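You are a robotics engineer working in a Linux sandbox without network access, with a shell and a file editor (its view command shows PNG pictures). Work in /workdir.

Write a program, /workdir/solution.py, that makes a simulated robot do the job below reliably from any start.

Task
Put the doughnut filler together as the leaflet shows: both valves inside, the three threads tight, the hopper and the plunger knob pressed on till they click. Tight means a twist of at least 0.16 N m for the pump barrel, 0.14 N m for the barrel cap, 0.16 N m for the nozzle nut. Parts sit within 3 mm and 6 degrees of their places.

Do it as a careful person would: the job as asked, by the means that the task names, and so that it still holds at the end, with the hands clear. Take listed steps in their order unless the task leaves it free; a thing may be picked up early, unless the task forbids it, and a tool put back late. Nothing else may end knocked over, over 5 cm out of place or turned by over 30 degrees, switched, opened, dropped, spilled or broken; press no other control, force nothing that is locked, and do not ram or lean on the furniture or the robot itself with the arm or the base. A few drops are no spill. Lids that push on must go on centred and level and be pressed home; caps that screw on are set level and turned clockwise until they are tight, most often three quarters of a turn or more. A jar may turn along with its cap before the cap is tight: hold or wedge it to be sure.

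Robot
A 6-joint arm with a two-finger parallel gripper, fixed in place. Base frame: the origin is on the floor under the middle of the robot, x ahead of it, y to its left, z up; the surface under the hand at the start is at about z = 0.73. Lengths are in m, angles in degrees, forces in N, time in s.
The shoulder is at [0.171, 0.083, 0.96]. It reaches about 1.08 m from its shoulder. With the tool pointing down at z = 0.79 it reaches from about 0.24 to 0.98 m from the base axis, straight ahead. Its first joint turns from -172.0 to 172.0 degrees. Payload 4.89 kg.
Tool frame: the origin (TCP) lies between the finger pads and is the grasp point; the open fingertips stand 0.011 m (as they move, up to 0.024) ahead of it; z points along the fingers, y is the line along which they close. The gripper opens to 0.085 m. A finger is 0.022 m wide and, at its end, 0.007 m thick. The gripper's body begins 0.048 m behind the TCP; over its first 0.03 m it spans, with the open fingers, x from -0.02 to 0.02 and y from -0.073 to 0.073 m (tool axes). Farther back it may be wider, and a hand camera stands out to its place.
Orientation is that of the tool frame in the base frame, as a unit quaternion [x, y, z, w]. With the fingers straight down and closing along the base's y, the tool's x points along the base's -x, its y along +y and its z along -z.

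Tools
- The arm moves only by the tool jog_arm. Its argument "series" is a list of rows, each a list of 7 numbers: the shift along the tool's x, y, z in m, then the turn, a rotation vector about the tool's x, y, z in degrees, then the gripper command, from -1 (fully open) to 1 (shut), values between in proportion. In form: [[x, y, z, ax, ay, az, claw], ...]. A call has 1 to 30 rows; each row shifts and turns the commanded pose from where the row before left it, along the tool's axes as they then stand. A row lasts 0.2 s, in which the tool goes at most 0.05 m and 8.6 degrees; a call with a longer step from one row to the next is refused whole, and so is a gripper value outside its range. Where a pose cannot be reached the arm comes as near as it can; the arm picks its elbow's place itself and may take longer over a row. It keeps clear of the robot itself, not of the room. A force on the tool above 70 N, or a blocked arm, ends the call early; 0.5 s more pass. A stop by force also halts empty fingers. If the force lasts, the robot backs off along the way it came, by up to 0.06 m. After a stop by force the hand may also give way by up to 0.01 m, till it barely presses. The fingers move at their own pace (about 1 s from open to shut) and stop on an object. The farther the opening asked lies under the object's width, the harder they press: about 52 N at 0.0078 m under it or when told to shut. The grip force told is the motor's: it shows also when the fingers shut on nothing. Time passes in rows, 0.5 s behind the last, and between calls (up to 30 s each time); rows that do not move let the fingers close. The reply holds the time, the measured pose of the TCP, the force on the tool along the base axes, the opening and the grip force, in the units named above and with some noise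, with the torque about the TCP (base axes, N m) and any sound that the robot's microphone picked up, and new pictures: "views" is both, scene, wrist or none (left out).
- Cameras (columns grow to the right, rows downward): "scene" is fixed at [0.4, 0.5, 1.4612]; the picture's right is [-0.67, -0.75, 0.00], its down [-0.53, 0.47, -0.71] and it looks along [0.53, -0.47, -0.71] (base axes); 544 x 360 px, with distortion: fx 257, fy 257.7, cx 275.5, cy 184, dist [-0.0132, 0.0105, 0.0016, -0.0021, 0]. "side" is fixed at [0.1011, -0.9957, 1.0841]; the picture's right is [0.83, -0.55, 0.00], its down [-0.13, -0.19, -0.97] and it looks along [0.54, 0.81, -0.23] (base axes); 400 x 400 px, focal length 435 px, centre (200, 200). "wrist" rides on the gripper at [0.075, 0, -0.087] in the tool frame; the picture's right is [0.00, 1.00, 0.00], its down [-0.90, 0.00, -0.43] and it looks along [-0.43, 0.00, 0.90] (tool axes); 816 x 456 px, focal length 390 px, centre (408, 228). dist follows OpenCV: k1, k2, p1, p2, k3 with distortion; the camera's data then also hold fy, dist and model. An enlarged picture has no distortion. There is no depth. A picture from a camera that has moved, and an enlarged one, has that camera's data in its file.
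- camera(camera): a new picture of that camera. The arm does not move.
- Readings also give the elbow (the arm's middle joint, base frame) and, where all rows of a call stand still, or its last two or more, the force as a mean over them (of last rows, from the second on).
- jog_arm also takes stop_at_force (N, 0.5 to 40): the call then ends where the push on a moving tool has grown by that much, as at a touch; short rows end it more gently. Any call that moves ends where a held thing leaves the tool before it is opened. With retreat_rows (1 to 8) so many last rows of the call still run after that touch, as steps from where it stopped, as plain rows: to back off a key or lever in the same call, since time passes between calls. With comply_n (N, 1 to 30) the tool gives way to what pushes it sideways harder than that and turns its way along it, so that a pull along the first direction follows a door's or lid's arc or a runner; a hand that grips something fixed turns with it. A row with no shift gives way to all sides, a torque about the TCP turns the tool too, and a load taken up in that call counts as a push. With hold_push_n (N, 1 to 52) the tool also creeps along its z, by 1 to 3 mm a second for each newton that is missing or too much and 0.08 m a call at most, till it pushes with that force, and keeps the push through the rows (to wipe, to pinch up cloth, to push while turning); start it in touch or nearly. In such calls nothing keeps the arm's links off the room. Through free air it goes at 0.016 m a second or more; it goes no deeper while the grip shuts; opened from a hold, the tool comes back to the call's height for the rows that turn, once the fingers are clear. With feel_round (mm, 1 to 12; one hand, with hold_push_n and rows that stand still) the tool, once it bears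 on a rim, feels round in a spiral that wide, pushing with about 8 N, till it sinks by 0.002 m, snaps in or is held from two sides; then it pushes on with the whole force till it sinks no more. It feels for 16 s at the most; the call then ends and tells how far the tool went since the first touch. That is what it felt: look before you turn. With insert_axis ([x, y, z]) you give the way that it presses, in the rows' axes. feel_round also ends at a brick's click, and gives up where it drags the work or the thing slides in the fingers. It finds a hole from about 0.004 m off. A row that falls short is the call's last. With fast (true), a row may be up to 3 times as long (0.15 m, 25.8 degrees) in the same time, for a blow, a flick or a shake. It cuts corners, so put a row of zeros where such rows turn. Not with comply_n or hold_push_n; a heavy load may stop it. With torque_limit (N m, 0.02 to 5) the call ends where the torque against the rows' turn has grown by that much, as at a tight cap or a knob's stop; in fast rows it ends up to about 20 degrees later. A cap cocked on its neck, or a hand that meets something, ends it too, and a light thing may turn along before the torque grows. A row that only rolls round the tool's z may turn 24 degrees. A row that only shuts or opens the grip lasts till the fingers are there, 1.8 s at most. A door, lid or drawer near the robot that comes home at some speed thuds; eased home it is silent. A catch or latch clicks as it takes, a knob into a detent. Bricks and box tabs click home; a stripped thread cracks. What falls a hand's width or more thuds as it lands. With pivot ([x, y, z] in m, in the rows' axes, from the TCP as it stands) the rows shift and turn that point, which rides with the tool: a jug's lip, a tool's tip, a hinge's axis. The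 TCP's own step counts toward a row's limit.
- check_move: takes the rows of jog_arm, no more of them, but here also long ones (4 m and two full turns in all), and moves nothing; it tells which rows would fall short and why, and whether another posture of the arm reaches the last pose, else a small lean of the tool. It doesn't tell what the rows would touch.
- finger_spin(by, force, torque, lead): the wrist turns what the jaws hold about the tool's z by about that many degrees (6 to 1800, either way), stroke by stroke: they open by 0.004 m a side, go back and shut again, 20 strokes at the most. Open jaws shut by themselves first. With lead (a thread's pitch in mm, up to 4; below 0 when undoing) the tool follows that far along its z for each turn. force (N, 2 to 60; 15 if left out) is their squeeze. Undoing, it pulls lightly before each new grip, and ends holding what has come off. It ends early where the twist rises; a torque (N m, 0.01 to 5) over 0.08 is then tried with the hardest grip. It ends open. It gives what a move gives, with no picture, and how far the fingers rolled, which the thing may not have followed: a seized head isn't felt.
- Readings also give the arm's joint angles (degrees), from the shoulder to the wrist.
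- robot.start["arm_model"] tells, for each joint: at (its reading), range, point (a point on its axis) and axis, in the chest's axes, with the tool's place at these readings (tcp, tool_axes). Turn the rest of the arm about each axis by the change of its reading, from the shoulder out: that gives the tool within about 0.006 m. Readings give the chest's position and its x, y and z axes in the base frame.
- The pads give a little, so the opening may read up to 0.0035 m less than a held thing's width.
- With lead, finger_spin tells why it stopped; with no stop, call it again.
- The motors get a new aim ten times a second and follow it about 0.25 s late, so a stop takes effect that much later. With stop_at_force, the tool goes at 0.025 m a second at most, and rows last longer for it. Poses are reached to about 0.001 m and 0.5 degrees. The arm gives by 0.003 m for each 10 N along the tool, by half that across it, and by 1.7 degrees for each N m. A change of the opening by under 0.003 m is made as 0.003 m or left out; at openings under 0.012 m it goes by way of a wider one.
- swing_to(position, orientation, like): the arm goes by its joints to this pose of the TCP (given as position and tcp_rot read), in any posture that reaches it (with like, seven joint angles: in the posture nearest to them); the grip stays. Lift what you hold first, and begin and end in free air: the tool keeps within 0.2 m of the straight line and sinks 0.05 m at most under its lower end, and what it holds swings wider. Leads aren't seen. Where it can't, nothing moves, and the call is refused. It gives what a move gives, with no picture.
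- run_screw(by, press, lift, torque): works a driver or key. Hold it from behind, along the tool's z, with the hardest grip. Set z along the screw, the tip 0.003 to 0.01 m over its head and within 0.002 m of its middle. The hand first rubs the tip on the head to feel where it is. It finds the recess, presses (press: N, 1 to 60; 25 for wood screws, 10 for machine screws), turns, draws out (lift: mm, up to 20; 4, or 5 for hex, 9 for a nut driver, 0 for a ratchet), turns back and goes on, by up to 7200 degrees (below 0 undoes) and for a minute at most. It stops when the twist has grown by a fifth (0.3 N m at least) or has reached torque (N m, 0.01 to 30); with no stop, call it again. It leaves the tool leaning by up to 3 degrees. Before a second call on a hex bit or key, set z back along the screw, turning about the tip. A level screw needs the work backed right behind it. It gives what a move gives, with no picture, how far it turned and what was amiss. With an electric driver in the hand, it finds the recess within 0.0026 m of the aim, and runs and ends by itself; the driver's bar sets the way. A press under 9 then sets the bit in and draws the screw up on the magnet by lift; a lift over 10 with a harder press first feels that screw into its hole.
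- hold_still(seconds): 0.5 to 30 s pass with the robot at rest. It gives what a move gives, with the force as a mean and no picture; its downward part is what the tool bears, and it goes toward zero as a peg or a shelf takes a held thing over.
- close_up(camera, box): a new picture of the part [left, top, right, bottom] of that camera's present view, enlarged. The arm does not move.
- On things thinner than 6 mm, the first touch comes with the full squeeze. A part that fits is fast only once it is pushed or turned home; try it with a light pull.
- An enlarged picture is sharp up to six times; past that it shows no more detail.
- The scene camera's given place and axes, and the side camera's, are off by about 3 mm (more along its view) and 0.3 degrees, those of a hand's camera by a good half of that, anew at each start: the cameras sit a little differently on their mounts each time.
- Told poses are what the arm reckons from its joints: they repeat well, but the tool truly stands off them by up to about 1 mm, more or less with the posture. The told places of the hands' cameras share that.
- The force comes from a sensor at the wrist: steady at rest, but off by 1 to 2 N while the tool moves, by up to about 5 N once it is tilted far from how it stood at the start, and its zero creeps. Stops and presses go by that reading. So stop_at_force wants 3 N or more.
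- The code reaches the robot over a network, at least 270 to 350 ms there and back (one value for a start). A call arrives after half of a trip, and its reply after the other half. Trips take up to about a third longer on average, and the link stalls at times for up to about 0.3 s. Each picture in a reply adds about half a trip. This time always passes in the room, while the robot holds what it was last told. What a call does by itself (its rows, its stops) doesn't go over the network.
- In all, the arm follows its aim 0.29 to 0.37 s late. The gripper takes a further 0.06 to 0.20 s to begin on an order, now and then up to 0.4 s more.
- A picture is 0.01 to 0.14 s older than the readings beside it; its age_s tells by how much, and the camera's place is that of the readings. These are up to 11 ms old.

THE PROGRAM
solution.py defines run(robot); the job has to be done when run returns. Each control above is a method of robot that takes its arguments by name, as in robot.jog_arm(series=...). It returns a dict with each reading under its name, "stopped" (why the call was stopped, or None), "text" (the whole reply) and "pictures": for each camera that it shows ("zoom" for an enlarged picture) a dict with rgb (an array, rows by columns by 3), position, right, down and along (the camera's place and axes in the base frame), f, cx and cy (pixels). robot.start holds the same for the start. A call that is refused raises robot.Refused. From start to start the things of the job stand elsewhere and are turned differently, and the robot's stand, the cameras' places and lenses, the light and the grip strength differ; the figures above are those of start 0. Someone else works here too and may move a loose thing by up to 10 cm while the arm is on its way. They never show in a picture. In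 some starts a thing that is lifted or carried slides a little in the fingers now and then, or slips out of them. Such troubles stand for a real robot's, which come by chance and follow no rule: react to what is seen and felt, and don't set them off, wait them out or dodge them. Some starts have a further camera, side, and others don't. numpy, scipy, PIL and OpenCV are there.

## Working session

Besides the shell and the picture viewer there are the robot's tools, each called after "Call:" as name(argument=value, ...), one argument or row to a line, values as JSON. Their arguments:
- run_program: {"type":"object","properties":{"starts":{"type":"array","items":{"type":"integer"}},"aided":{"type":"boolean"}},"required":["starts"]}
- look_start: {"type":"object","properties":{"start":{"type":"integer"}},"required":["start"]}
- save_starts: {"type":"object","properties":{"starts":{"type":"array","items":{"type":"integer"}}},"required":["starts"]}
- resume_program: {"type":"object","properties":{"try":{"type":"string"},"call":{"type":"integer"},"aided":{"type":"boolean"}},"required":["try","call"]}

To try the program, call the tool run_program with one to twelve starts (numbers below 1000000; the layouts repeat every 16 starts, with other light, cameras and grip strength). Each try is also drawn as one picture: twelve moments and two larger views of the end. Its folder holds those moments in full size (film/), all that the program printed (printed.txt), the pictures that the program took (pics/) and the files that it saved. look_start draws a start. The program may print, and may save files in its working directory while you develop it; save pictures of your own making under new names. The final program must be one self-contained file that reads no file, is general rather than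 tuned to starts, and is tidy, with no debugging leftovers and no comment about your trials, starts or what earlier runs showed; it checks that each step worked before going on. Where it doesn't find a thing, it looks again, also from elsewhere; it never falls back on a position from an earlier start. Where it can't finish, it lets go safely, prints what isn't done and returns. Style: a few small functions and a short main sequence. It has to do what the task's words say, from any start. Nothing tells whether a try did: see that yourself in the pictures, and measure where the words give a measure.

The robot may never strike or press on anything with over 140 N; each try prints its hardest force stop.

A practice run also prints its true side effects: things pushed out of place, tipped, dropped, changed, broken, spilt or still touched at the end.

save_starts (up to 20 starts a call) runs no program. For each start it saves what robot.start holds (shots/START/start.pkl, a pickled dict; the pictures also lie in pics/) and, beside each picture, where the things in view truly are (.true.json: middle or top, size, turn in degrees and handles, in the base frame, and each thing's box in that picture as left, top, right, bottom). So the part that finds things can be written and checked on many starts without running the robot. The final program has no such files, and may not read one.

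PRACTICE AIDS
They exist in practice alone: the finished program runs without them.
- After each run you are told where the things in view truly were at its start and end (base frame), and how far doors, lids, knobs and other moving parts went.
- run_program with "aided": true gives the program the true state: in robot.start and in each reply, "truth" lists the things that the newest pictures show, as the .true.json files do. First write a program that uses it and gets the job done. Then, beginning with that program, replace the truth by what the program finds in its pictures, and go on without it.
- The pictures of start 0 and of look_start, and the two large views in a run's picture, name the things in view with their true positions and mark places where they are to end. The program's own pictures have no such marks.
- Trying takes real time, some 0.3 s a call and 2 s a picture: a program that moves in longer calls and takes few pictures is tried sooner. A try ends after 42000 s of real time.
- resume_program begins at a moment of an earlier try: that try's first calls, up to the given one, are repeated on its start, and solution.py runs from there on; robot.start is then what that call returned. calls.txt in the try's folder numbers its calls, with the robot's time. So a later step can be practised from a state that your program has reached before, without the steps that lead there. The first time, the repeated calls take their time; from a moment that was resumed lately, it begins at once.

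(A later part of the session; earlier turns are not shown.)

```bash
cd /workdir; cat runs/047_start193/printed.txt; ls runs/047_start193 runs/047_start193/film; awk '$2>1950' runs/047_start193/calls.txt | head -120 | awk '{printf "%s:%s:%s ", $1,$2,substr($4,1,3)}'
```

```text
knob: the knob is not where it was
hopper: the hopper has shifted in the fingers
Stopped: the base is not to be found. Not done: hopper, lid
runs/047_start193:
calls.txt
film
film.png
pics
printed.txt
solution.py

runs/047_start193/film:
00_0s.png
01_45s.png
02_130s.png
03_239s.png
04_465s.png
05_709s.png
06_977s.png
07_1203s.png
08_1644s.png
09_2020s.png
10_2645s.png
11_2817s.png
1000:1951.4:jog 1001:1952.6:jog 1002:1953.0:clo 1003:1955.7:jog 1004:1957.3:jog 1005:1959.0:jog 1006:1960.6:jog 1007:1962.1:jog 1008:1966.7:jog 1009:1969.0:jog 1010:1970.2:jog 1011:1970.6:clo 1012:1972.7:jog 1013:1974.0:jog 1014:1974.4:clo 1015:1982.0:jog 1016:1984.6:jog 1017:1985.9:jog 1018:1986.3:clo 1019:1988.9:jog 1020:2014.3:jog 1021:2015.5:jog 1022:2015.9:clo 1023:2018.4:jog 1024:2020.3:jog 1025:2022.8:jog 1026:2026.4:jog 1027:2027.6:jog 1028:2028.0:clo 1029:2033.3:jog 1030:2034.5:jog 1031:2035.0:clo 1032:2037.1:jog 1033:2044.2:jog 1034:2045.5:jog 1035:2045.9:cam 1036:2050.3:jog 1037:2051.5:jog 1038:2051.9:cam 1039:2056.3:jog 1040:2057.7:jog 1041:2058.1:cam 1042:2062.5:jog 1043:2063.7:jog 1044:2064.2:cam 1045:2088.6:jog 1046:2095.8:jog 1047:2097.1:jog 1048:2097.4:clo 1049:2102.9:jog 1050:2104.2:jog 1051:2104.5:clo 1052:2106.9:jog 1053:2113.5:jog 1054:2114.8:jog 1055:2115.2:cam 1056:2120.1:jog 1057:2121.3:jog 1058:2121.7:cam 1059:2126.6:jog 1060:2127.9:jog 1061:2128.2:cam 1062:2148.3:jog 1063:2154.9:jog 1064:2156.3:jog 1065:2156.7:clo 1066:2162.2:jog 1067:2163.4:jog 1068:2163.8:clo 1069:2169.4:jog 1070:2174.5:jog 1071:2175.7:jog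 1072:2176.2:clo 1073:2181.2:jog 1074:2182.5:jog 1075:2182.9:clo 1076:2184.9:jog 1077:2192.0:jog 1078:2193.3:jog 1079:2193.7:cam 1080:2198.8:jog 1081:2200.1:jog 1082:2200.5:cam 1083:2206.3:jog 1084:2207.5:jog 1085:2208.0:cam 1086:2222.6:jog 1087:2229.8:jog 1088:2236.9:jog 1089:2241.2:jog 1090:2242.6:jog 1091:2242.9:cam 1092:2247.3:jog 1093:2248.6:jog 1094:2249.0:cam 1095:2253.3:jog 1096:2254.5:jog 1097:2255.0:cam 1098:2259.2:jog 1099:2260.6:jog 1100:2261.0:cam 1101:2292.8:jog 1102:2299.9:jog 1103:2301.2:jog 1104:2301.6:clo 1105:2307.1:jog 1106:2308.4:jog 1107:2308.9:clo 1108:2312.2:jog 1109:2318.7:jog 1110:2320.0:jog 1111:2320.4:cam 1112:2325.3:jog 1113:2326.6:jog 1114:2327.0:cam 1115:2331.9:jog 1116:2333.2:jog 1117:2333.6:cam 1118:2361.4:jog 1119:2368.1:jog 
```

View /workdir/runs/047_start193/film.png

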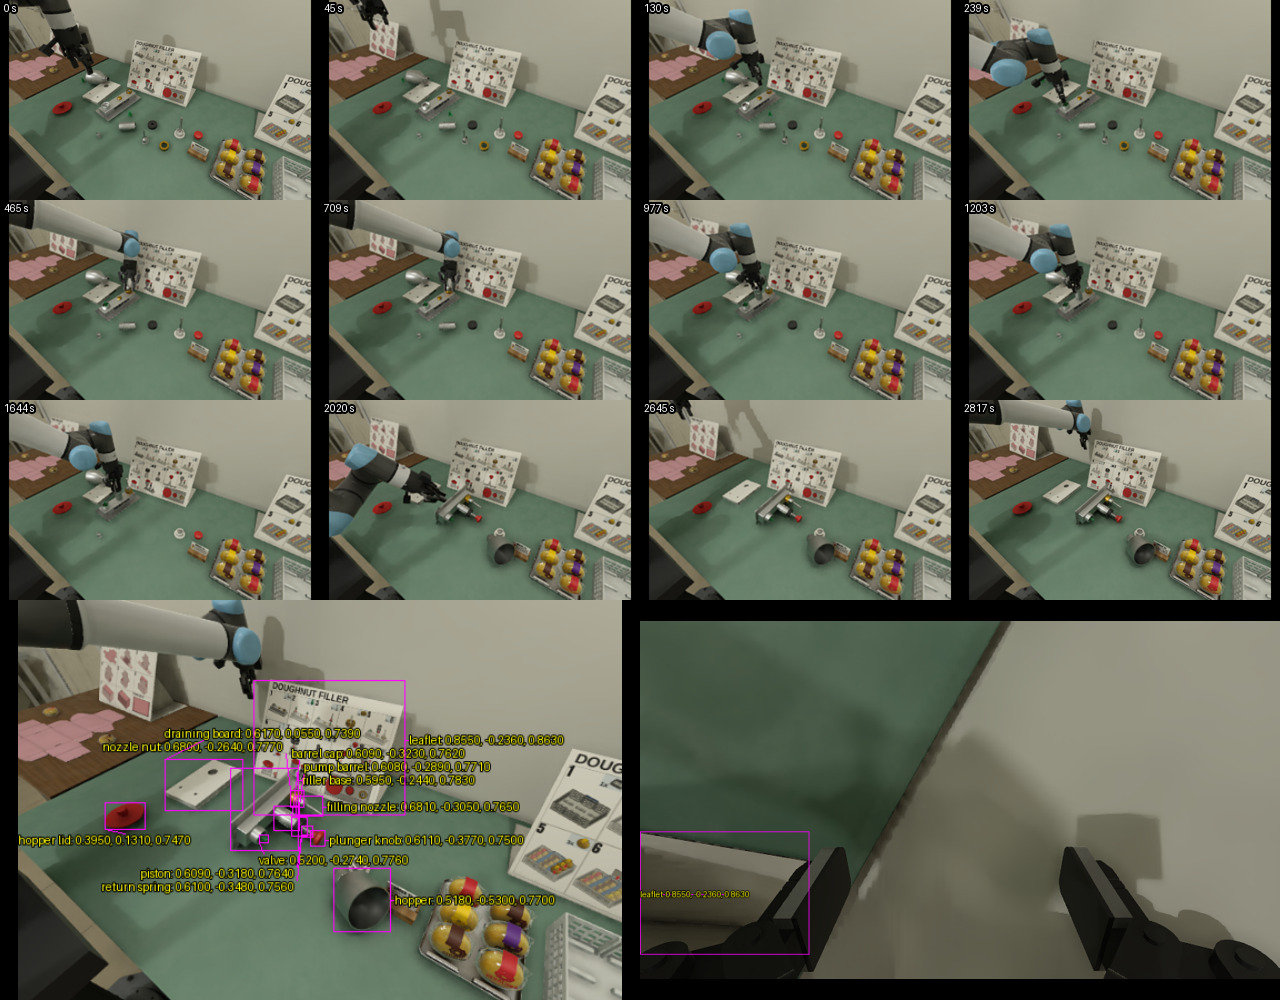

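```bash
cd /workdir; cat runs/047_start193/printed.txt; ls runs/047_start193/pics | tail -40; sed -n 995,1035p runs/047_start193/calls.txt | cut -c1-260
```

```text
knob: the knob is not where it was
hopper: the hopper has shifted in the fingers
Stopped: the base is not to be found. Not done: hopper, lid
708_zoom.json
708_zoom.png
711_zoom.json
711_zoom.png
734_zoom.json
734_zoom.png
737_zoom.json
737_zoom.png
741_zoom.json
741_zoom.png
749_zoom.json
749_zoom.png
752_zoom.json
752_zoom.png
755_zoom.json
755_zoom.png
940_zoom.json
940_zoom.png
943_zoom.json
943_zoom.png
947_zoom.json
947_zoom.png
956_zoom.json
956_zoom.png
959_zoom.json
959_zoom.png
962_zoom.json
962_zoom.png
977_zoom.json
977_zoom.png
980_zoom.json
980_zoom.png
984_zoom.json
984_zoom.png
991_zoom.json
991_zoom.png
994_zoom.json
994_zoom.png
999_wrist.json
999_wrist.png
995 1937.2 s close_up
996 1942.7 s jog_arm
997 1944.0 s jog_arm
998 1944.4 s close_up
999 1947.7 s jog_arm
1000 1951.4 s jog_arm
1001 1952.6 s jog_arm
1002 1953.0 s close_up
1003 1955.7 s jog_arm
1004 1957.3 s jog_arm
1005 1959.0 s jog_arm
1006 1960.6 s jog_arm
1007 1962.1 s jog_arm
1008 1966.7 s jog_arm
1009 1969.0 s jog_arm
1010 1970.2 s jog_arm
1011 1970.6 s close_up
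1012 1972.7 s jog_arm
1013 1974.0 s jog_arm
1014 1974.4 s close_up
1015 1982.0 s jog_arm
1016 1984.6 s jog_arm
1017 1985.9 s jog_arm
1018 1986.3 s close_up
1019 1988.9 s jog_arm
1020 2014.3 s jog_arm
1021 2015.5 s jog_arm
1022 2015.9 s close_up
1023 2018.4 s jog_arm
1024 2020.3 s jog_arm
1025 2022.8 s jog_arm
1026 2026.4 s jog_arm
1027 2027.6 s jog_arm
1028 2028.0 s close_up
1029 2033.3 s jog_arm
1030 2034.5 s jog_arm
1031 2035.0 s close_up
1032 2037.1 s jog_arm
1033 2044.2 s jog_arm
1034 2045.5 s jog_arm
1035 2045.9 s camera
```

```bash
cd /workdir; cat src/57_hands.py src/59_main.py
```

```text
# ---------------------------------------------------------------- taking, carrying and fitting parts

# The fingers' middle line crosses the part's axis at height, or passes it at side, and ends inset beyond (mm).
Grip = namedtuple("Grip", "height width leans side inset", defaults=((0, 10, 20), 0, 7))
GRIPS = {"valve": Grip(30, 12), "nozzle": Grip(54, 7.6), "nut": Grip(13, 41.8, (-30,)), "barrel": Grip(64, 38),
         "piston": Grip(104, 9.8), "cap": Grip(11, 48), "spring": Grip(22, 17.2), "knob": Grip(24, 39.4),
         "hopper": Grip(127, 5, (20, 35, 45), 44.5, 12), "lid": Grip(28, 25.2)}
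LYING_GRIPS = {**GRIPS, "nozzle": Grip(15, 24.4), "barrel": Grip(52, 38, inset=10), "piston": Grip(55, 9.8),
               "spring": Grip(17, 17.2), "hopper": Grip(20, 42, inset=10)}
SWEEP, PITCH, TWIST = 120, 2 * MM, 0.25


def grips_along(kind):
    """Grips at each height where the part's girth is the same under the whole pad."""
    skin = SOLIDS[kind][0].skin(0.002) / MM
    girth = lambda height, reach: 2 * skin[np.abs(skin[:, 2] - height) < reach, 0].max()
    return [Grip(h, girth(h, 13)) for h in np.arange(1, skin[:, 2].max(), 6) if girth(h, 13) < min(girth(h, 7) + 2, 70)]


def ways_to_take(part, cramped):
    """Grips and their leans, and whether the part can be fitted when held like that."""
    usual, hopper = GRIPS[part.kind], part.kind == "hopper"
    if part.upright or hopper:
        yield from ((usual, lean, True) for lean in usual.leans)
    if part.upright and not hopper:
        yield from ((usual, lean, False) for lean in ((40, 55, 0, -20, 20) if cramped else (40, 55)))
    if not part.upright:
        leans = (75, -75, 90, -90, 110, -110, 130) + (() if hopper else (40, 50, -55, -65))
        yield from ((LYING_GRIPS[part.kind], lean, False) for lean in leans)
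        yield from ((grip, lean, False) for grip in grips_along(part.kind) for lean in (90, -90) if cramped)


def grips(part, cramped):
    """For each way to take a part: a cost, the tool's pose, the part's width, and whether it can be fitted."""
    floor = max(BENCH, part.skin(0.004)[:, 2].min())
    for grip, lean, ready in ways_to_take(part, cramped):
        tip = fingertip(grip.width * MM)
        corners = Box((-11, 11), (-grip.width / 2 - 17, grip.width / 2 + 17), (tip / MM, tip / MM)).corners
        standing = abs(part.axis[2]) > 0.97
        spins, rolls = (range(0, 360, 10), [0]) if standing else ([bearing(-lean * part.pose[2, :2])], (0, -15, 15))
        for spin, roll, side in product(spins, rolls, {grip.side, -grip.side}):
            offset = frame((0, side * MM, grip.inset * MM - tip))
            tool = part.pose @ tool_at(UP * grip.height * MM, spin + roll, lean) @ offset
            cost = min(abs(lean), 60) / 25 + (2 + angle_between(tool[:3, 2], -UP) / 20) * (abs(lean) > 70)
            lift = max(0, floor + 3 * MM - apply(tool, corners)[:, 2].min())
            if not roll or lift < grip.inset * MM / 2:
                yield cost + 2 * bool(roll or part.upright and not ready), raised(tool, lift), grip.width * MM, ready


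def hover(part, tool):
    """Where the tool waits before it takes the part."""
    return tool @ frame(-UP * max(part.top + 0.035 - tool[2, 3], 0.04) / max(-tool[2, 2], 0.75))


def rated_grips(part, terrain, sweep=0, cramped=False):
    """Costs and grips, with the fingers' opening beforehand; where it is cramped, they barely open."""
    for (cost, tool, width, ready), play in product(grips(part, cramped), (0.02, 0.007) if cramped else [0.02]):
        poses = [hover(part, tool), *swept(tool, part.at(0), sweep)]
        yield cost + terrain.cost(poses, width + play) + 2 * (play < 0.02), (tool, width, width + play, ready)


def hardship(part, terrain, sweep=0, cramped=False):
    return min(cost for cost, _ in rated_grips(part, terrain, sweep, cramped))


def nudges(part, terrain):
    """Ways to push or roll a part into the open with shut fingertips: a cost, their pose, their shift and its."""
    skin, middle = part.skin(0.002), part.middle
    floor, top = skin[:, 2].min(), skin[skin[:, 2] > skin[:, 2].max() - 0.5 * MM].mean(0)
    room = cv2.distanceTransform(np.uint8(BENCH + terrain.heights < floor + 4 * MM), cv2.DIST_L2, 3)
    for heading in bearing(part.axis) + np.arange(0, 360, 15):
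        way = frame(turn=UP * heading)[:3, 0]
        behind = middle - way * (np.max((middle - skin) @ way) + 0.013) + UP * (floor + 0.006 - middle[2])
        rolls = abs(way @ part.axis) < 0.1 and abs(part.axis[2]) < 0.5
        for spot, stroke, shift in [(behind, 0.034, 0.03)] + [(top, 0.018, 0.01)] * int(rolls):
            path = np.array([room[cells_of(skin + way * shift * share)] for share in (0.5, 1)])
            for turn in (0, 90, 180, 270):
                touch = tool_at(spot + UP * fingertip(0), heading + turn)
                cost = terrain.cost([touch, frame(way * stroke) @ touch], 0) / 4 + bool(turn % 180)
                yield cost + 30 * np.mean(path == 0) - np.percentile(path[1], 10), (touch, way * stroke, way * shift)


def rests(part, spot, terrain):
    """Costs and ways for a part to rest at a spot: best upright, else another way round and easy to take again."""
    for tilt, yaw in product(rest_tilts(part.kind), range(0, 360, 20)):
        pose, steeper = (frame(spot - UP * BENCH, UP * yaw) @ resting(part.kind, t) for t in (tilt, tilt + 3))
        unchanged = angle_between(part.axis, pose[:3, 2]) < 30
        cost = tilt and tilt / 5 + 2 * hardship(Thing(part.kind, steeper), terrain) + 5 * unchanged
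        yield from ((cost, pose @ frame(turn=UP * spin)) for spin in (0, 180))


def swept(pose, point, sweep):
    return [about(point, -UP * turn) @ pose for turn in range(0, sweep + 1, 20)]


class Fitter(Bench):
    def grasp(self, part, sweep=0):
        """Closes the fingers on a part, with room to turn it by sweep; tells whether it can be fitted like that."""
        arm, terrain = self.arm, self.terrain(part, *self.on_axis(part.at(0)))
        cramped = hardship(part, terrain, sweep) > GRAZING
        tool, width, opening, ready = cheapest(rated_grips(part, terrain, sweep, cramped), f"take the {part.kind}")
        arm.fingers(0.085)
        before, view = part.pose, self.view_from(hover(part, tool), part.middle, part.size + 0.09)
        if settle(part, [view], self.others(part), (4, 2.5, 1.5, 0.8, 0.4, 0.3)) < SEEN:
            raise Trouble(f"the {part.kind} is not where it was")
        tool = part.pose @ inverse(before) @ tool
        arm.fingers(opening)
        arm.aim(hover(part, tool) @ frame(UP * 0.01))
        self.zero = arm.load(part.at(0))
        if arm.move(tool, step=0.005, stop_at_force=5):
            raise Trouble(f"the fingers met something on the way to the {part.kind}")
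        arm.fingers(0)
        if not arm.gripping or abs(arm.opening - width) > 3.5 * MM:
            raise Trouble(f"the fingers missed the {part.kind}")
        arm.hold(part)
        self.fit_held(arm.look(part.middle, part.size + 0.07), pinned=part.kind != "hopper")
        return ready

    def fit_held(self, view, pinned):
        """Fits the held part; pinned, it has only shifted sideways."""
        arm, part = self.arm, self.arm.held
        axes = frame(arm.pose[:3, 3], (0, 0, bearing(arm.pose[:3, 1]) - 90)) @ frame(-UP * 0.01)
        play = (1, 1, 0.02, 0.02, 0.02, 0.02) if pinned else (2, 1, 3, 1, 5, 1)
        reaches = (1.5, 0.8, 0.4, 0.3) if pinned else (5, 3, 1.5, 0.8, 0.4, 0.3)
        score = fit(part, [view], self.others(part), axes, play, reaches)
        arm.hold(part)
        return score

    def check_held(self, view):
        """Makes sure that the part is still in the fingers, and notes how it has slid."""
        arm, part, before = self.arm, self.arm.held, self.arm.held.pose
        if not arm.gripping:
            raise Trouble(f"the {part.kind} slipped out")
        pinned = self.fit_held(view, pinned=True)
        pose, part.pose = part.pose, before
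        free = self.fit_held(view, pinned=False)
        steady = pinned > max(SURE, free - 0.08) and distance(pose[:3, 3], before[:3, 3]) < 0.5 * MM
        if steady and part.kind != "hopper":
            part.pose = pose
            arm.hold(part)
        elif free < SEEN:
            raise Trouble(f"the {part.kind} has shifted in the fingers")

    def look_over(self, part):
        if self.confirm(part, self.others(part)) < SEEN:
            raise Trouble(f"the {part.kind} is not where it was")

    def nudge(self, part):
        """Moves a part that lies too close to something a little way off with the shut fingertips."""
        arm = self.arm
        touch, stroke, shift = cheapest(nudges(part, self.terrain(part)), f"reach the {part.kind}")
        arm.fingers(0)
        self.travel(raised(touch, part.top + 0.05 - touch[2, 3]))
        arm.aim(raised(touch, part.top + 0.03 - touch[2, 3]))
        above, self.zero = arm.pose, arm.load(part.middle)
        if arm.move(raised(touch, -0.003), step=0.001, stop_at_force=3):
            arm.relax(self.zero, 4)
        arm.move(frame(stroke) @ arm.pose, step=0.002, stop_at_force=8)
        arm.move(raised(arm.pose, above[2, 3] + 0.02 - arm.pose[2, 3]), step=0.01)
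        part.pose = frame(shift) @ part.pose

    def take_up(self, part):
        if hardship(part, self.terrain(part), cramped=abs(part.axis[2]) > 0.3) > GRAZING:
            with suppress(Trouble):
                self.nudge(part)
            self.look_over(part)
        ready = self.grasp(part)
        self.arm.move(raised(self.arm.pose, 0.03), step=0.01)
        self.check_held(self.arm.look(part.middle, part.size + 0.07))
        return ready

    def fetch(self, part):
        """Takes up a part so that it can be fitted; one that lies is first turned round or stood up."""
        for attempt in range(4):
            if attempt or not part.upright:
                self.look_over(part)
            if self.take_up(part):
                return
            self.set_down()
        raise Trouble(f"the {part.kind} cannot be stood up")

    def hemmed_in(self, part):
        """Whether the finished pump would leave the hand no room to take the part."""
        terrain = Terrain([*self.others(part), Thing("pump", self.base.pose)], self.clutter)
        return hardship(part, terrain) > 7

    def in_the_way(self, part):
        """The loose part, if there is one, that keeps the hand from even touching this one."""
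        def blocked(*without):
            terrain = self.terrain(part, *without)
            out_of_reach = all(cost == np.inf for cost, _ in nudges(part, terrain))
            return out_of_reach and hardship(part, terrain, cramped=True) > GRAZING

        return blocked() and next((thing for thing in self.loose(part) if not blocked(thing)), None)

    def bring(self, seats, depth, sweep=0):
        """Brings the held part over the seat that suits the hand best, of (cost, pose) pairs that are depth deep."""
        arm, part, terrain = self.arm, self.arm.held, self.terrain(*self.on_axis(seats[0][1][:3, 3]))

        def poses(seat):
            tool = arm.holding(seat)
            return [raised(tool, depth + 0.02), *swept(raised(tool, 0.004), seat[:3, 3], sweep)]

        rated = ((cost + terrain.cost(poses(seat), arm.opening + 0.014), seat) for cost, seat in seats)
        seat = cheapest(rated, f"set the {part.kind} down")
        self.travel(poses(seat)[0], 0.018)
        view = arm.look((part.middle + seat[:3, 3] + UP * depth) / 2, part.size + 0.09)
        self.check_held(view)
        return seat, view

    def lower(self, seat, depth, force):
        """Lowers the held part toward the seat till it bears."""
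        arm, above = self.arm, raised(self.arm.holding(seat), depth + 0.004)
        self.zero = arm.load(seat[:3, 3])
        if not arm.move(above, step=0.003, stop_at_force=force):
            arm.aim(above)
            self.zero = arm.load(seat[:3, 3])
            arm.move(raised(arm.pose, -depth - 0.012), step=0.002, stop_at_force=force)

    def set_down(self):
        part, terrain = self.arm.held, self.terrain()
        seats = [(cost + far, pose) for far, spot in self.free_spots(part) for cost, pose in rests(part, spot, terrain)]
        seat = self.bring(seats, 0.004)[0]
        self.lower(seat, 0.004, 5)
        self.release()
        part.pose = seat

    def release(self):
        """Takes the load off, lets go and draws the fingers back."""
        arm, part = self.arm, self.arm.held
        arm.relax(self.zero)
        arm.fingers(arm.opening + 0.014)
        arm.held = None
        depth = part.top - arm.pose[2, 3] + 0.045
        arm.move(arm.pose @ frame(-UP * np.clip(depth, 0.03, 0.07)), step=0.015)

    def let_go(self):
        """Leaves whatever is in the fingers standing on the bench, and gets the hand clear."""
        arm = self.arm
        arm.stay(6)
        if arm.held and arm.gripping:
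            with suppress(Trouble):
                return self.set_down()
        arm.fingers(arm.opening + 0.02)
        arm.held = None
        arm.move(arm.pose @ frame(-UP * 0.05), step=0.015)

    def on_axis(self, point):
        return [thing for thing in self.mounted if distance(thing.at(0)[:2], point[:2]) < 0.01]

    def gap(self, part, step):
        """How far the part is above its seat, in mm."""
        return (part.at(0) - self.base.at(step.seat, step.x))[2] / MM

    def insert(self, step):
        """Lowers the held part on to its place."""
        arm, part, depth = self.arm, self.arm.held, (step.entry - step.seat) * MM
        place = lambda height: self.base.at(height, step.x)
        for _ in range(2):
            seats = [(0, frame(place(step.seat), UP * yaw)) for yaw in range(0, 360, 10)]
            seat, view = self.bring(seats, depth, step.sweep)
            if not self.follow_base([view], place(step.entry), (0.6, 0.6, 0.6, 0.02, 0.02, 0.3), (1.5, 0.8, 0.4)):
                raise Trouble("the base is not where it was")
            entry = place(step.entry)
            mate = max(self.on_axis(entry), key=lambda thing: thing.top, default=None)
            if mate and mate.kind != "valve":
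                fit(mate, [view], self.others(mate), frame(entry), (1, 1, 0.02, 0.1, 0.1, 0.02))
                entry = mate.at((entry - mate.at(0))[2] / MM)
            self.lower(frame(entry - UP * depth, turn_of(seat)), depth, step.force)
            for _ in range(3):
                if self.gap(part, step) <= step.slack:
                    return
                arm.push(step.force + 4, feel_round=3)
            if self.gap(part, step) <= step.slack:
                return
            arm.move(raised(arm.pose, entry[2] + 0.012 - part.at(0)[2]), step=0.01)
        raise Trouble(f"the {part.kind} does not go in")

    def rest(self, part, step):
        self.release()
        return True

    def press(self, part, step):
        """Presses the part down, harder and harder, until it is home and sinks no more."""
        if not self.arm.held:
            self.grasp(part)
        self.arm.push(12)
        for force in (20, 28, 36):
            before = self.gap(part, step)
            self.arm.push(force)
            if before - 0.6 < self.gap(part, step) < 0.8:
                break
        return self.rest(part, step)

    def press_till_click(self):
        for force in range(12, 53, 8):
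            if not self.arm.clicked:
                self.arm.push(force)

    def snap(self, part, step):
        if not self.arm.held:
            self.grasp(part)
        self.press_till_click()
        self.release()
        return self.arm.clicked

    def snap_by_rim(self, part, step):
        """Lets go of the hopper, dips the half-open fingers into it and presses on its rim with their knuckles."""
        arm, terrain, rim = self.arm, self.terrain(part), self.base.at(step.seat + 131, step.x)
        if arm.held:
            self.release()
        arm.fingers(0.04)
        dips = [tool_at(rim - UP * 0.02, yaw) for yaw in range(0, 360, 10)]
        above = raised(cheapest(((terrain.cost([dip], 0.04), dip) for dip in dips), "press the hopper"), 0.055)
        self.travel(above)
        arm.aim(above)
        arm.move(raised(above, -0.07), step=0.003, stop_at_force=5)
        self.press_till_click()
        arm.aim(raised(above, 0.01))
        return arm.clicked

    def cover(self, part, step):
        """Presses the lid on, and the hopper home again if that has come loose meanwhile."""
        if not self.arm.held:
            self.grasp(part)
        self.press_till_click()
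        return self.press(part, step) and self.arm.clicked

    def screw(self, part, step):
        """Turns the part clockwise, stroke by stroke; tells whether it got tight."""
        if not self.arm.held:
            self.grasp(part, step.sweep)
        arm, axis, start, tight = self.arm, part.at(0), self.arm.pose, False
        for _ in range(12):
            for _ in range(SWEEP // 30):
                arm.relax(self.zero, 4)
                if stopped := arm.turn(axis, 30, 3, PITCH, torque_limit=0.2):
                    break
            if tight := stopped and self.tighten(axis):
                break
            start = raised(start, np.clip(arm.pose[2, 3] - start[2, 3], -PITCH * SWEEP / 360, 0))
            self.regrip(axis, start)
        self.release()
        return tight

    def regrip(self, axis, pose=None):
        """Opens the fingers, turns the hand back to the pose if one is given, and grips again without strain."""
        arm, part = self.arm, self.arm.held
        arm.fingers(arm.opening + 0.012)
        arm.held = None
        if pose is not None:
            arm.turn(axis, turn_of(arm.pose @ inverse(pose))[2], 8)
            arm.aim(pose)
        self.zero = arm.load(axis, 3)
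        arm.fingers(0)
        if not arm.gripping:
            raise Trouble(f"the fingers lost the {part.kind}")
        arm.hold(part)

    def tighten(self, axis):
        """Turns on in small steps, pressing so that the base stays put; tells whether the twist got high enough."""
        self.regrip(axis)
        self.arm.relax(self.zero, 10)
        for _ in range(25):
            self.arm.turn(axis, 0.7, 1)
            if (self.arm.load(axis, 2) - self.zero)[5] > TWIST:
                return True
        return False

    def check(self, part, step, turn):
        """Looks at the step's place from two sides, so far round; tells whether the part stands there, home or not."""
        seat = lambda gap: Thing(part.kind, self.base.pose @ frame(np.array([step.x, 0, step.seat + gap]) * MM))
        near = distance(part.at(0)[:2], seat(0).at(0)[:2]) < 0.03
        views = self.inspect(seat(0), turn)
        if not self.follow_base(views, seat(0).middle, (4, 4, 0.02, 0.02, 0.02, 3), (5, 3, 1.5, 0.8, 0.4)):
            self.find_again(self.base)
            views = self.inspect(seat(0))
        guesses = [seat(gap) for gap in np.arange(0, step.slack + 2, 5)]
        play, reaches = (1, 1, 3, 1.5, 1.5, 0.02), (2, 1.2, 0.8, 0.4, 0.3)
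        scores = [fit(guess, views, self.others(part), frame(guess.middle), play, reaches) for guess in guesses]
        best = guesses[np.argmax(scores)]
        centred = distance(best.at(0)[:2], seat(0).at(0)[:2]) < 3 * MM
        there = near and centred and max(scores) > SURE and has_colour(best, views, self.tint)
        if there:
            part.pose = best.pose
        return there


# ---------------------------------------------------------------- the job

# Heights of the part's foot over the bench (mm): where it meets its mate and where it ends. Lowered with force (N),
# it may still be slack (mm) above its seat. That is taken up by fix, which turns the hand by up to sweep.
Step = namedtuple("Step", "kind x entry seat force slack fix sweep", defaults=[0])
STEPS = [
    Step("valve", HOPPER_PORT, 61, 41.5, 6, 6, Fitter.press),
    Step("valve", NOZZLE_PORT, 55, 41.5, 6, 6, Fitter.press),
    Step("nozzle", NOZZLE_PORT, 78, 55, 6, 2.5, Fitter.rest),
    Step("nut", NOZZLE_PORT, 139, 46.5, 6, 6.5, Fitter.screw, SWEEP + 20),
    Step("barrel", BOSS, 50, 40, 6, 7, Fitter.screw, SWEEP + 20),
    Step("piston", BOSS, 115, 50, 20, 60, Fitter.press),
    Step("cap", BOSS, 165, 105, 6, 6, Fitter.screw, SWEEP + 20),
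    Step("spring", BOSS, 165, 121, 4, 2.5, Fitter.rest),
    Step("knob", BOSS, 165, 153, 6, 10, Fitter.snap),
    Step("hopper", HOPPER_PORT, 78, 50.5, 6, 7, Fitter.snap_by_rim),
    Step("lid", HOPPER_PORT, 181.5, 174.3, 6, 5, Fitter.cover),
]


def move_off(fitter, part):
    """Takes a part to a free place; after a mishap it finds the part again."""
    try:
        fitter.look_over(part)
        fitter.take_up(part)
        fitter.set_down()
    except Trouble as trouble:
        print(f"{part.kind}: {trouble}")
        fitter.let_go()
        fitter.find_again(part)


def make_room(fitter, part):
    """Moves a part off beforehand if it couldn't be taken later."""
    for _ in range(4):
        if fitter.hemmed_in(part):
            move_off(fitter, part)


def mount(fitter, step):
    """Fits one part and checks it; after a mishap it finds the part again and goes on from there."""
    part, placed = fitter.spare(step.kind), False
    for turn in (0, 30, -30) * 3:
        if neighbour := not placed and fitter.in_the_way(part):
            move_off(fitter, neighbour)
        try:
            if not placed or step.fix is Fitter.rest:
                fitter.fetch(part)
                fitter.arm.clicked &= step.fix is Fitter.cover
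                fitter.insert(step)
            fixed = step.fix(fitter, part, step)
        except Trouble as trouble:
            print(f"{step.kind}: {trouble}")
            fitter.let_go()
            fixed = False
        placed = fitter.check(part, step, turn)
        if not placed:
            fitter.find_again(part)
        elif fixed and fitter.gap(part, step) < 2.7 and angle_between(part.axis, UP) < 4:
            fitter.mounted.append(part)
            return
    raise Trouble(f"the {step.kind} could not be fitted")


def run(robot):
    fitter = Fitter(robot)
    try:
        fitter.take_stock([*list(LOOKS)[1:], "valve"])
        make_room(fitter, fitter.spare("hopper"))
        for step in STEPS:
            mount(fitter, step)
    except (Trouble, robot.Refused) as trouble:
        print(f"Stopped: {trouble}. Not done:", ", ".join(step.kind for step in STEPS[len(fitter.mounted):]))
        with suppress(robot.Refused):
            fitter.let_go()
```

```bash
cd /workdir; ls runs/047_start193/pics | grep -E '^10[0-9][0-9]_.*png' | tr '\n' ' '; python3 -c "
from PIL import Image
import glob
ims=[Image.open(f'runs/047_start193/pics/{n}_zoom.png').convert('RGB') for n in (1002,1011,1014,1018,1022,1028)]
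print([i.size for i in ims])
W=600
out=Image.new('RGB',(W*3,W*2))
for k,i in enumerate(ims):
    i.thumbnail((W,W)); out.paste(i,((k%3)*W,(k//3)*W))
out.save('tmp/m193.png')
"; cat src/40_arm.py src/50_plan.py
```

```text
1002_wrist.png 1006_wrist.png 1009_wrist.png 1013_zoom.png 1016_zoom.png 1020_zoom.png 1027_zoom.png 1030_zoom.png 1033_zoom.png 1055_zoom.png 1058_zoom.png 1062_zoom.png 1065_zoom.png 1069_zoom.png 1078_zoom.png 1081_zoom.png 1085_zoom.png 1089_zoom.png 1096_zoom.png 1099_zoom.png 

# ---------------------------------------------------------------- the arm

SHOULDER = np.array([0.06, 0.0, 0.96])
WRIST, SIDESTEP, LINK = 0.242, 0.134, 0.1
GIVE = np.array([0.15, 0.15, 0.3]) * MM


def posture(T):
    """Waist angle, reach and height of the wrist, and the three wrist angles for a pose of the tool."""
    wrist = T[:3, 3] - WRIST * T[:3, 2] - SHOULDER
    reach = np.sqrt(max(wrist[0] ** 2 + wrist[1] ** 2 - SIDESTEP ** 2, 1e-4))
    waist = bearing(wrist) - bearing((reach, SIDESTEP))
    turn = Rotation.from_matrix(tool_at(SHOULDER, waist)[:3, :3].T @ T[:3, :3])
    return np.array([waist, reach, wrist[2], *turn.as_euler("YXZ", degrees=True)])


def pose_of(q):
    turn = Rotation.from_euler("YXZ", q[3:], degrees=True).as_rotvec(degrees=True)
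    return tool_at(SHOULDER, q[0]) @ frame((-q[1], SIDESTEP, -q[2]), turn) @ frame(UP * WRIST)


def wrist_links(T):
    """Points along the middle of the wrist and the forearm's end, and how hard the pose is to reach (1: not at all)."""
    waist, reach, height, pitch, roll, spin = posture(T)
    joint = np.array([reach - LINK * np.cos(np.radians(pitch)), 0, height + LINK * np.sin(np.radians(pitch))])
    points = [(reach, SIDESTEP, height), joint + (0, SIDESTEP, 0), joint + (0, SIDESTEP / 2, 0), joint, 0.8 * joint]
    span = np.linalg.norm(joint)
    strain = max(ramp(span, 0.74, 0.805), ramp(span, 0.25, 0.17), ramp(reach, 0.22, 0.14),
                 abs(spin / 172) ** 3, abs(roll / 70) ** 3)
    return apply(frame(SHOULDER, (0, 0, waist)), np.array(points)), strain


class Arm:
    """The robot, with what it holds. Moves start from the measured pose."""

    def __init__(self, robot):
        self.robot, self.claw = robot, -1.0
        self.held = self.in_hand = None
        self.clicked = False
        self.mount = np.eye(4)
        self.read(robot.start)
        self.camera = inverse(self.pose) @ camera_pose(robot.start["pictures"]["wrist"])

    def read(self, reply):
        self.reply, self.opening, self.force = reply, reply["opening"], np.array(reply["force"])
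        sounds = reply["text"].partition("heard:")[2].partition("\n")[0]
        self.clicked = "snap" in sounds or "click" in sounds or self.clicked and "pop" not in sounds
        self.note(frame(reply["position"], Rotation.from_quat(reply["tcp_rot"]).as_rotvec(degrees=True)))

    def note(self, pose):
        self.pose = pose
        if self.held:
            self.held.pose = pose @ self.in_hand

    def hold(self, thing):
        """Notes that the thing rides with the tool, its y axis put along the fingers' closing line."""
        in_hand = inverse(self.pose) @ thing.pose
        self.held, self.in_hand = thing, in_hand @ frame(turn=UP * (bearing(in_hand[1, :2]) - 90))

    def holding(self, pose):
        """The tool's pose at which the held thing has this pose."""
        return pose @ inverse(self.in_hand)

    @property
    def gripping(self):
        return self.reply["finger_force"] > 8 and self.opening > 1.2 * MM

    def move(self, *poses, step=0.04, angle=8, **options):
        """Goes through the poses in straight lines; tells why it was stopped, if it was."""
        path = [self.pose]
        for pose in poses:
            path += between(path[-1], pose, step, angle)
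        shifts = [inverse(a) @ b for a, b in zip(path, path[1:])]
        rows = [[*T[:3, 3].tolist(), *turn_of(T).tolist(), self.claw] for T in shifts]
        for first in range(0, len(rows), 30):
            self.read(self.robot.jog_arm(series=rows[first:first + 30], **options))
            if self.reply["stopped"]:
                return self.reply["stopped"]

    def stay(self, rows=2, **options):
        self.read(self.robot.jog_arm(series=[[0, 0, 0, 0, 0, 0, self.claw]] * rows, **options))

    def turn(self, point, degrees, rate, lead=0.0, **options):
        """Turns clockwise about the upright line through the point, sinking by lead for each turn."""
        rows = max(1, round(abs(degrees) / rate))
        down = -self.pose[2, :3] * degrees / rows
        row = [*(down * lead / 360).tolist(), *down.tolist(), self.claw]
        self.read(self.robot.jog_arm(series=[row] * rows, pivot=apply(inverse(self.pose), point).tolist(), **options))
        return self.reply["stopped"]

    def push(self, force, **options):
        """Pushes straight down with this force."""
        self.stay(12, hold_push_n=force, insert_axis=(-self.pose[2, :3]).tolist(), **options)

    def load(self, point, readings=1):
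        """The force on the resting tool, and the torque about the point."""
        loads = []
        for _ in range(readings):
            self.stay(2)
            loads.append([*self.force, *(self.reply["ft_torque"] + np.cross(self.pose[:3, 3] - point, self.force))])
        return np.mean(loads, 0)

    def relax(self, zero, push=0):
        """Gives way until the tool only pushes down, with this force; zero is the reading in free air."""
        for _ in range(3):
            force = self.load(self.pose[:3, 3])[:3] - zero[:3] - UP * push
            if np.linalg.norm(force) < 2:
                return
            self.move(frame(force * GIVE) @ self.pose)

    def aim(self, pose):
        """Goes to a nearby pose as exactly as it can."""
        for _ in range(3):
            self.move(pose, pose, pose, step=0.02, angle=4)
            if distance(self.pose[:3, 3], pose[:3, 3]) < 0.35 * MM:
                return

    def fingers(self, opening):
        self.claw = float(np.clip(1 - 2 * opening / 0.085, -1, 1))
        self.stay(3)

    def look(self, point=None, span=0.06):
        """The wrist camera's view, or with a point, the part of it that is so high around that point."""
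        self.stay(1)
        if point is None:
            picture = self.robot.camera(camera="wrist")["pictures"]["wrist"]
        else:
            view = View(self.robot.start["pictures"]["wrist"], self.pose @ self.camera)
            size = np.array(view.rgb.shape[1::-1])
            half = size / 2 * np.clip(span / view.pixel_size(point) / size[1], 1 / 6, 1)
            middle = np.clip(view.pixels(point), half, size - half)
            box = np.round([*(middle - half), *(middle + half)]).tolist()
            picture = self.robot.close_up(camera="wrist", box=box)["pictures"]["zoom"]
        self.note(camera_pose(picture) @ inverse(self.camera))
        hand = [Thing("hand", self.pose, hand_solids(round(self.opening / MM)))]
        if self.held:
            hand.append(Thing(self.held.kind, self.held.pose))
        return View(picture, self.pose @ self.mount @ self.camera, hand)


# ---------------------------------------------------------------- keeping clear of things

GRAZING = 30


def hand_points(opening):
    return np.vstack([solid.skin(0.008) for solid in hand_solids(round(opening / MM))])


class Terrain:
    """The height of what stands on each cell of the bench."""

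    def __init__(self, things, clutter):
        self.heights = np.maximum(height_map(things), clutter)
        self.near, self.around, self.far = (widened(self.heights, by) for by in (0.004, 0.02, 0.06))

    def room(self, pose, points, heights):
        """How far the tool could sink before these points of it, or the wrist, touch something."""
        points, links = apply(pose, points), wrist_links(pose)[0]
        gaps = np.r_[points[:, 2] - heights[cells_of(points)], links[:, 2] - self.far[cells_of(links)] - 0.06]
        return gaps.min() - BENCH

    def cost(self, poses, opening):
        """Infinite if the hand can't be at one of the poses, and the lower the more room and ease it has."""
        points, strain = hand_points(opening), max(wrist_links(pose)[1] for pose in poses)
        overlap = lambda heights: max(0, *(-self.room(pose, points, heights) for pose in poses))
        if strain >= 1 or overlap(self.heights):
            return np.inf
        return 2 * strain + overlap(self.around) / 0.01 + GRAZING * bool(overlap(self.near))

    def way(self, start, goal, points, clearance, low):
        """Poses from start to goal that rise over everything between them; if low, no sooner than they must."""
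        a, b = posture(start), posture(goal)
        count = int(np.max(np.abs(b - a) / (2.5, 0.03, 0.03, 5, 5, 7))) + 2
        way = [pose_of(q) for q in np.linspace(a, b, count)]
        needed = np.array([T[2, 3] - self.room(T, points, self.around) + clearance for T in way])
        direct = np.array([T[2, 3] for T in way])
        if low:
            direct[1:-1] = direct.min()
        needed = np.max([needed, np.r_[needed[1:], 0], np.r_[0, needed[:-1]], direct], 0)
        levels = np.minimum(np.maximum.accumulate(needed), np.maximum.accumulate(needed[::-1])[::-1])
        return [raised(T, level - T[2, 3]) for T, level in zip(way, levels)] + [goal]


def cheapest(options, what):
    """The option that costs least, from (cost, option) pairs."""
    cost, option = min(options, key=lambda pair: pair[0], default=(np.inf, None))
    if cost == np.inf:
        raise Trouble(f"there is no room to {what}")
    return optionTraceback (most recent call last):
  File "<string>", line 4, in <module>
    ims=[Image.open(f'runs/047_start193/pics/{n}_zoom.png').convert('RGB') for n in (1002,1011,1014,1018,1022,1028)]
         ~~~~~~~~~~^^^^^^^^^^^^^^^^^^^^^^^^^^^^^^^^^^^^^^^^
    fp = builtins.open(filename, "rb")
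FileNotFoundError: [Errno 2] No such file or directory: 'runs/047_start193/pics/1002_zoom.png'
```

```bash
cd /workdir; cat src/55_scout.py
```

```text
# ---------------------------------------------------------------- getting about and keeping track of things

CERTAIN, SURE, SEEN = 0.42, 0.36, 0.28


def lookouts(offset=0):
    """Poses high over the bench from which the camera sees all of it from several sides."""
    arcs = (0.42, 0, range(-56, 57, 28)), (0.6, -90, range(62, -39, -20)), (0.79, 90, range(-52, 39, 15))
    for radius, turn, bearings in arcs:
        for b in np.array(bearings) + offset:
            yield tool_at(apply(frame((SHOULDER[0], 0, 1.1), UP * b), np.array([radius, 0, 0])), b + turn)


class Bench:
    """What stands on the bench, and the arm that looks at it and moves over it."""

    def __init__(self, robot):
        self.arm, self.things, self.mounted = Arm(robot), [], []
        self.clutter = np.zeros(CELLS, np.float32)
        self.base = self.tint = self.surface = None

    def others(self, *things):
        return [thing for thing in self.things if thing not in things]

    def loose(self, *without):
        return [thing for thing in self.others(*self.mounted, *without) if thing.kind in GRIPS]

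    def next_to(self, thing):
        return [part for part in self.loose(thing) if 2 * distance(part.middle, thing.middle) < part.size + thing.size]

    def terrain(self, *without):
        return Terrain(self.others(self.arm.held, *without), self.clutter)

    def travel(self, goal, clearance=0.04):
        arm, points = self.arm, hand_points(self.arm.opening)
        if arm.held:
            points = np.vstack([points, apply(inverse(arm.pose), arm.held.skin(0.008))])
        stopped = arm.move(*self.terrain().way(arm.pose, goal, points, clearance, low=bool(arm.held)))
        if stopped:
            raise Trouble(stopped)

    def view_from(self, pose, point=None, span=None):
        self.travel(pose)
        return self.arm.look(point, span)

    def views_around(self, point, height, sides, span=None):
        """Views of a point from about these sides, and from at least this height over it."""
        self.arm.fingers(0.085)
        terrain, hand, views = self.terrain(), hand_points(0.085), []
        for side in sides:
            options = []
            for turn, lean in ((turn, lean) for turn in range(-120, 121, 15) for lean in (-15, 0, 15, 30, 45)):
                pose = tool_at(point, bearing(point - SHOULDER) - 12 + side + turn, lean) @ frame((-0.02, 0, -height))
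                rise = max(0, 0.03 - terrain.room(pose, hand, terrain.around))
                pose = raised(pose, rise)
                options.append((terrain.cost([pose], 0.085) + abs(turn) / 40 + abs(lean) / 30 + rise / 0.04, pose))
            views.append(self.view_from(cheapest(options, "look"), point if span else None, span))
        return views

    def inspect(self, thing, turn=0):
        return self.views_around(thing.middle, thing.size / 2 + 0.05, (turn - 65, turn + 65), thing.size + 0.09)

    def overview(self, offset=0):
        return [self.view_from(pose) for pose in lookouts(offset)]

    def set_camera(self, turn):
        """Sets the camera right on views of the base from three sides; tells whether they all agree then."""
        views = self.views_around(self.base.at(40, -8), 0.13, (turn - 120, turn, turn + 120))
        mount = calibrate(self.base, views, self.arm.camera)
        agree = all(settle(Thing("base", self.base.pose), [view], [], [0.4]) > 0.5 for view in views)
        if agree:
            self.arm.mount = mount
        return agree

    def find_base(self):
        """Looks over the bench, from other places too if need be, until it is sure of the base; gives those views."""
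        for offset in (0, 8, -8):
            views = self.overview(offset)
            self.tint = bench_tint(views)
            survey = Survey(views, self.tint)
            score, self.base = survey.find("base", [])
            if score > SEEN:
                self.things, self.clutter = [self.base], survey.clutter([self.base])
                if self.set_camera(3 * offset):
                    return views
        raise Trouble("the base is not to be found")

    def take_stock(self, kinds):
        """Surveys the bench and finds a thing of each kind."""
        arm, views = self.arm, self.find_base()
        for view in views:
            view.pose = view.hand[0].pose @ arm.mount @ arm.camera
        survey, doubtful = Survey(views, self.tint), []
        for kind in kinds:
            score, thing = survey.find(kind, self.things)
            if score > SURE:
                self.things.append(thing)
            elif kind in GRIPS or kind == "holder":
                doubtful.append(kind)
        self.clutter, self.surface = survey.clutter(self.things), survey.bare
        for kind in doubtful:
            self.things += filter(None, [self.seek(kind, survey, self.things)[1]])
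        self.clutter = survey.clutter(self.things)

    def confirm(self, thing, known):
        """Fits a thing to views from close by; tells how well it matches."""
        views = self.inspect(thing)
        return settle_any_way(thing, views, known) * has_colour(thing, views, self.tint)

    def seek(self, kind, survey, known):
        """Finds a thing in a survey, however it lies, and makes sure of it from close by; gives a score and it."""
        tried, found = [], [(0, None)]

        def rate(guess, others):
            if (score := self.confirm(guess, others)) > SEEN:
                found.append((score - 0.15 * (self.clutter[cells_of(guess.middle)] > 0), guess))
                found.sort(key=lambda pair: -pair[0])

        while len(tried) < 3 and found[0][0] < CERTAIN and (guess := survey.find(kind, known + tried, fallen=True)[1]):
            tried.append(Thing(kind, guess.pose))
            with suppress(Trouble):
                rate(guess, known)
                if found[0][0] < CERTAIN:
                    views = self.views_around(tried[-1].middle, 0.16, (-110, 0, 110))
                    unmoved = [thing for thing in known if thing not in self.next_to(tried[-1])]
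                    score, guess = Survey(views, self.tint).find(kind, unmoved, fallen=True)
                    if score > SEEN / 2:
                        rate(guess, unmoved)
        return found[0]

    def spare(self, kind):
        """A thing of this kind that is not mounted yet; if none is known, it looks over the bench again."""
        thing = next((thing for thing in self.loose() if thing.kind == kind), None)
        if thing is None:
            thing = self.seek(kind, Survey(self.overview(8), self.tint), self.things)[1]
            if thing is None:
                raise Trouble(f"no {kind} is to be found")
            self.things.append(thing)
            self.clutter[widened(height_map([thing]), 0.02) > 0] = 0
        return thing

    def survey_round(self, thing):
        place = thing.middle * (1, 1, 0) + BENCH * UP
        return Survey(self.views_around(place, 0.26, (-130, -45, 45, 130)), self.tint)

    def find_again(self, thing):
        """Looks round a thing's last place, then all over, for it, for what it stood in and for parts knocked aside."""
        away, scores = {other: distance(other.middle[:2], thing.middle[:2]) for other in self.things}, Counter()
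        stands = [other for other in self.things if (thing.kind, other.kind) in STANDS and away[other] < 0.06]

        def update(sought, survey, known):
            score, found = self.seek(sought.kind, survey, known)
            if score > scores[sought]:
                scores[sought] = score
                self.shift(sought, found.pose)

        for wide in (False, True):
            with suppress(Trouble):
                survey = Survey(self.overview(), self.tint) if wide else self.survey_round(thing)
                for sought in [*stands, thing]:
                    update(sought, survey, self.others(sought, thing))
                for part in self.loose(thing):
                    seen, others = wide or away[part] < 0.25, self.others(part)
                    if part in self.next_to(thing) or seen and survey.match(Thing(part.kind, part.pose), others) < 0.2:
                        update(part, self.survey_round(part), others)
            if scores[thing] > (0 if wide else CERTAIN):
                return
        raise Trouble(f"the {thing.kind} is not to be found")

    def shift(self, thing, pose):
        """Notes a thing's new pose; the base takes along what is mounted on it."""
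        motion = pose @ inverse(thing.pose)
        for rider in [thing, *self.mounted] if thing is self.base else [thing]:
            rider.pose = motion @ rider.pose

    def follow_base(self, views, point, play, reaches):
        """Fits the base to views of a point on it; tells whether it is still there."""
        base = Thing("base", self.base.pose)
        there = fit(base, views, self.others(self.base), frame(point), play, reaches) > SEEN
        if there:
            self.shift(self.base, raised(base.pose, BENCH - base.at(0)[2]))
        return there

    def free_spots(self, thing):
        """Costs and places of a few spots with room around them, away from the base and not far from the thing."""
        free = (self.terrain(thing).near == 0) & (widened(self.surface, 0.03) > 0.9)
        room = cv2.distanceTransform(np.uint8(free), cv2.DIST_L2, 3) * CELL
        spots = CORNER + np.dstack([*np.indices(CELLS)[::-1], np.zeros(CELLS)]) * CELL
        away = lambda point: np.linalg.norm((spots - point)[..., :2], axis=2)
        costs = (6 * ramp(room, thing.size / 2 + 0.06, 0.02) + 3 * ramp(away(self.base.at(0)), 0.22, 0.1)
                 + 3 * away(thing.middle) + 30 * np.maximum(np.abs(away(SHOULDER) - 0.58) - 0.13, 0))
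        costs[room < thing.size / 2 + 0.01] = np.inf
        for _ in range(3):
            spot = spots.reshape(-1, 3)[costs.argmin()]
            yield costs.min(), spot
            costs[away(spot) < 0.08] = np.inf
```

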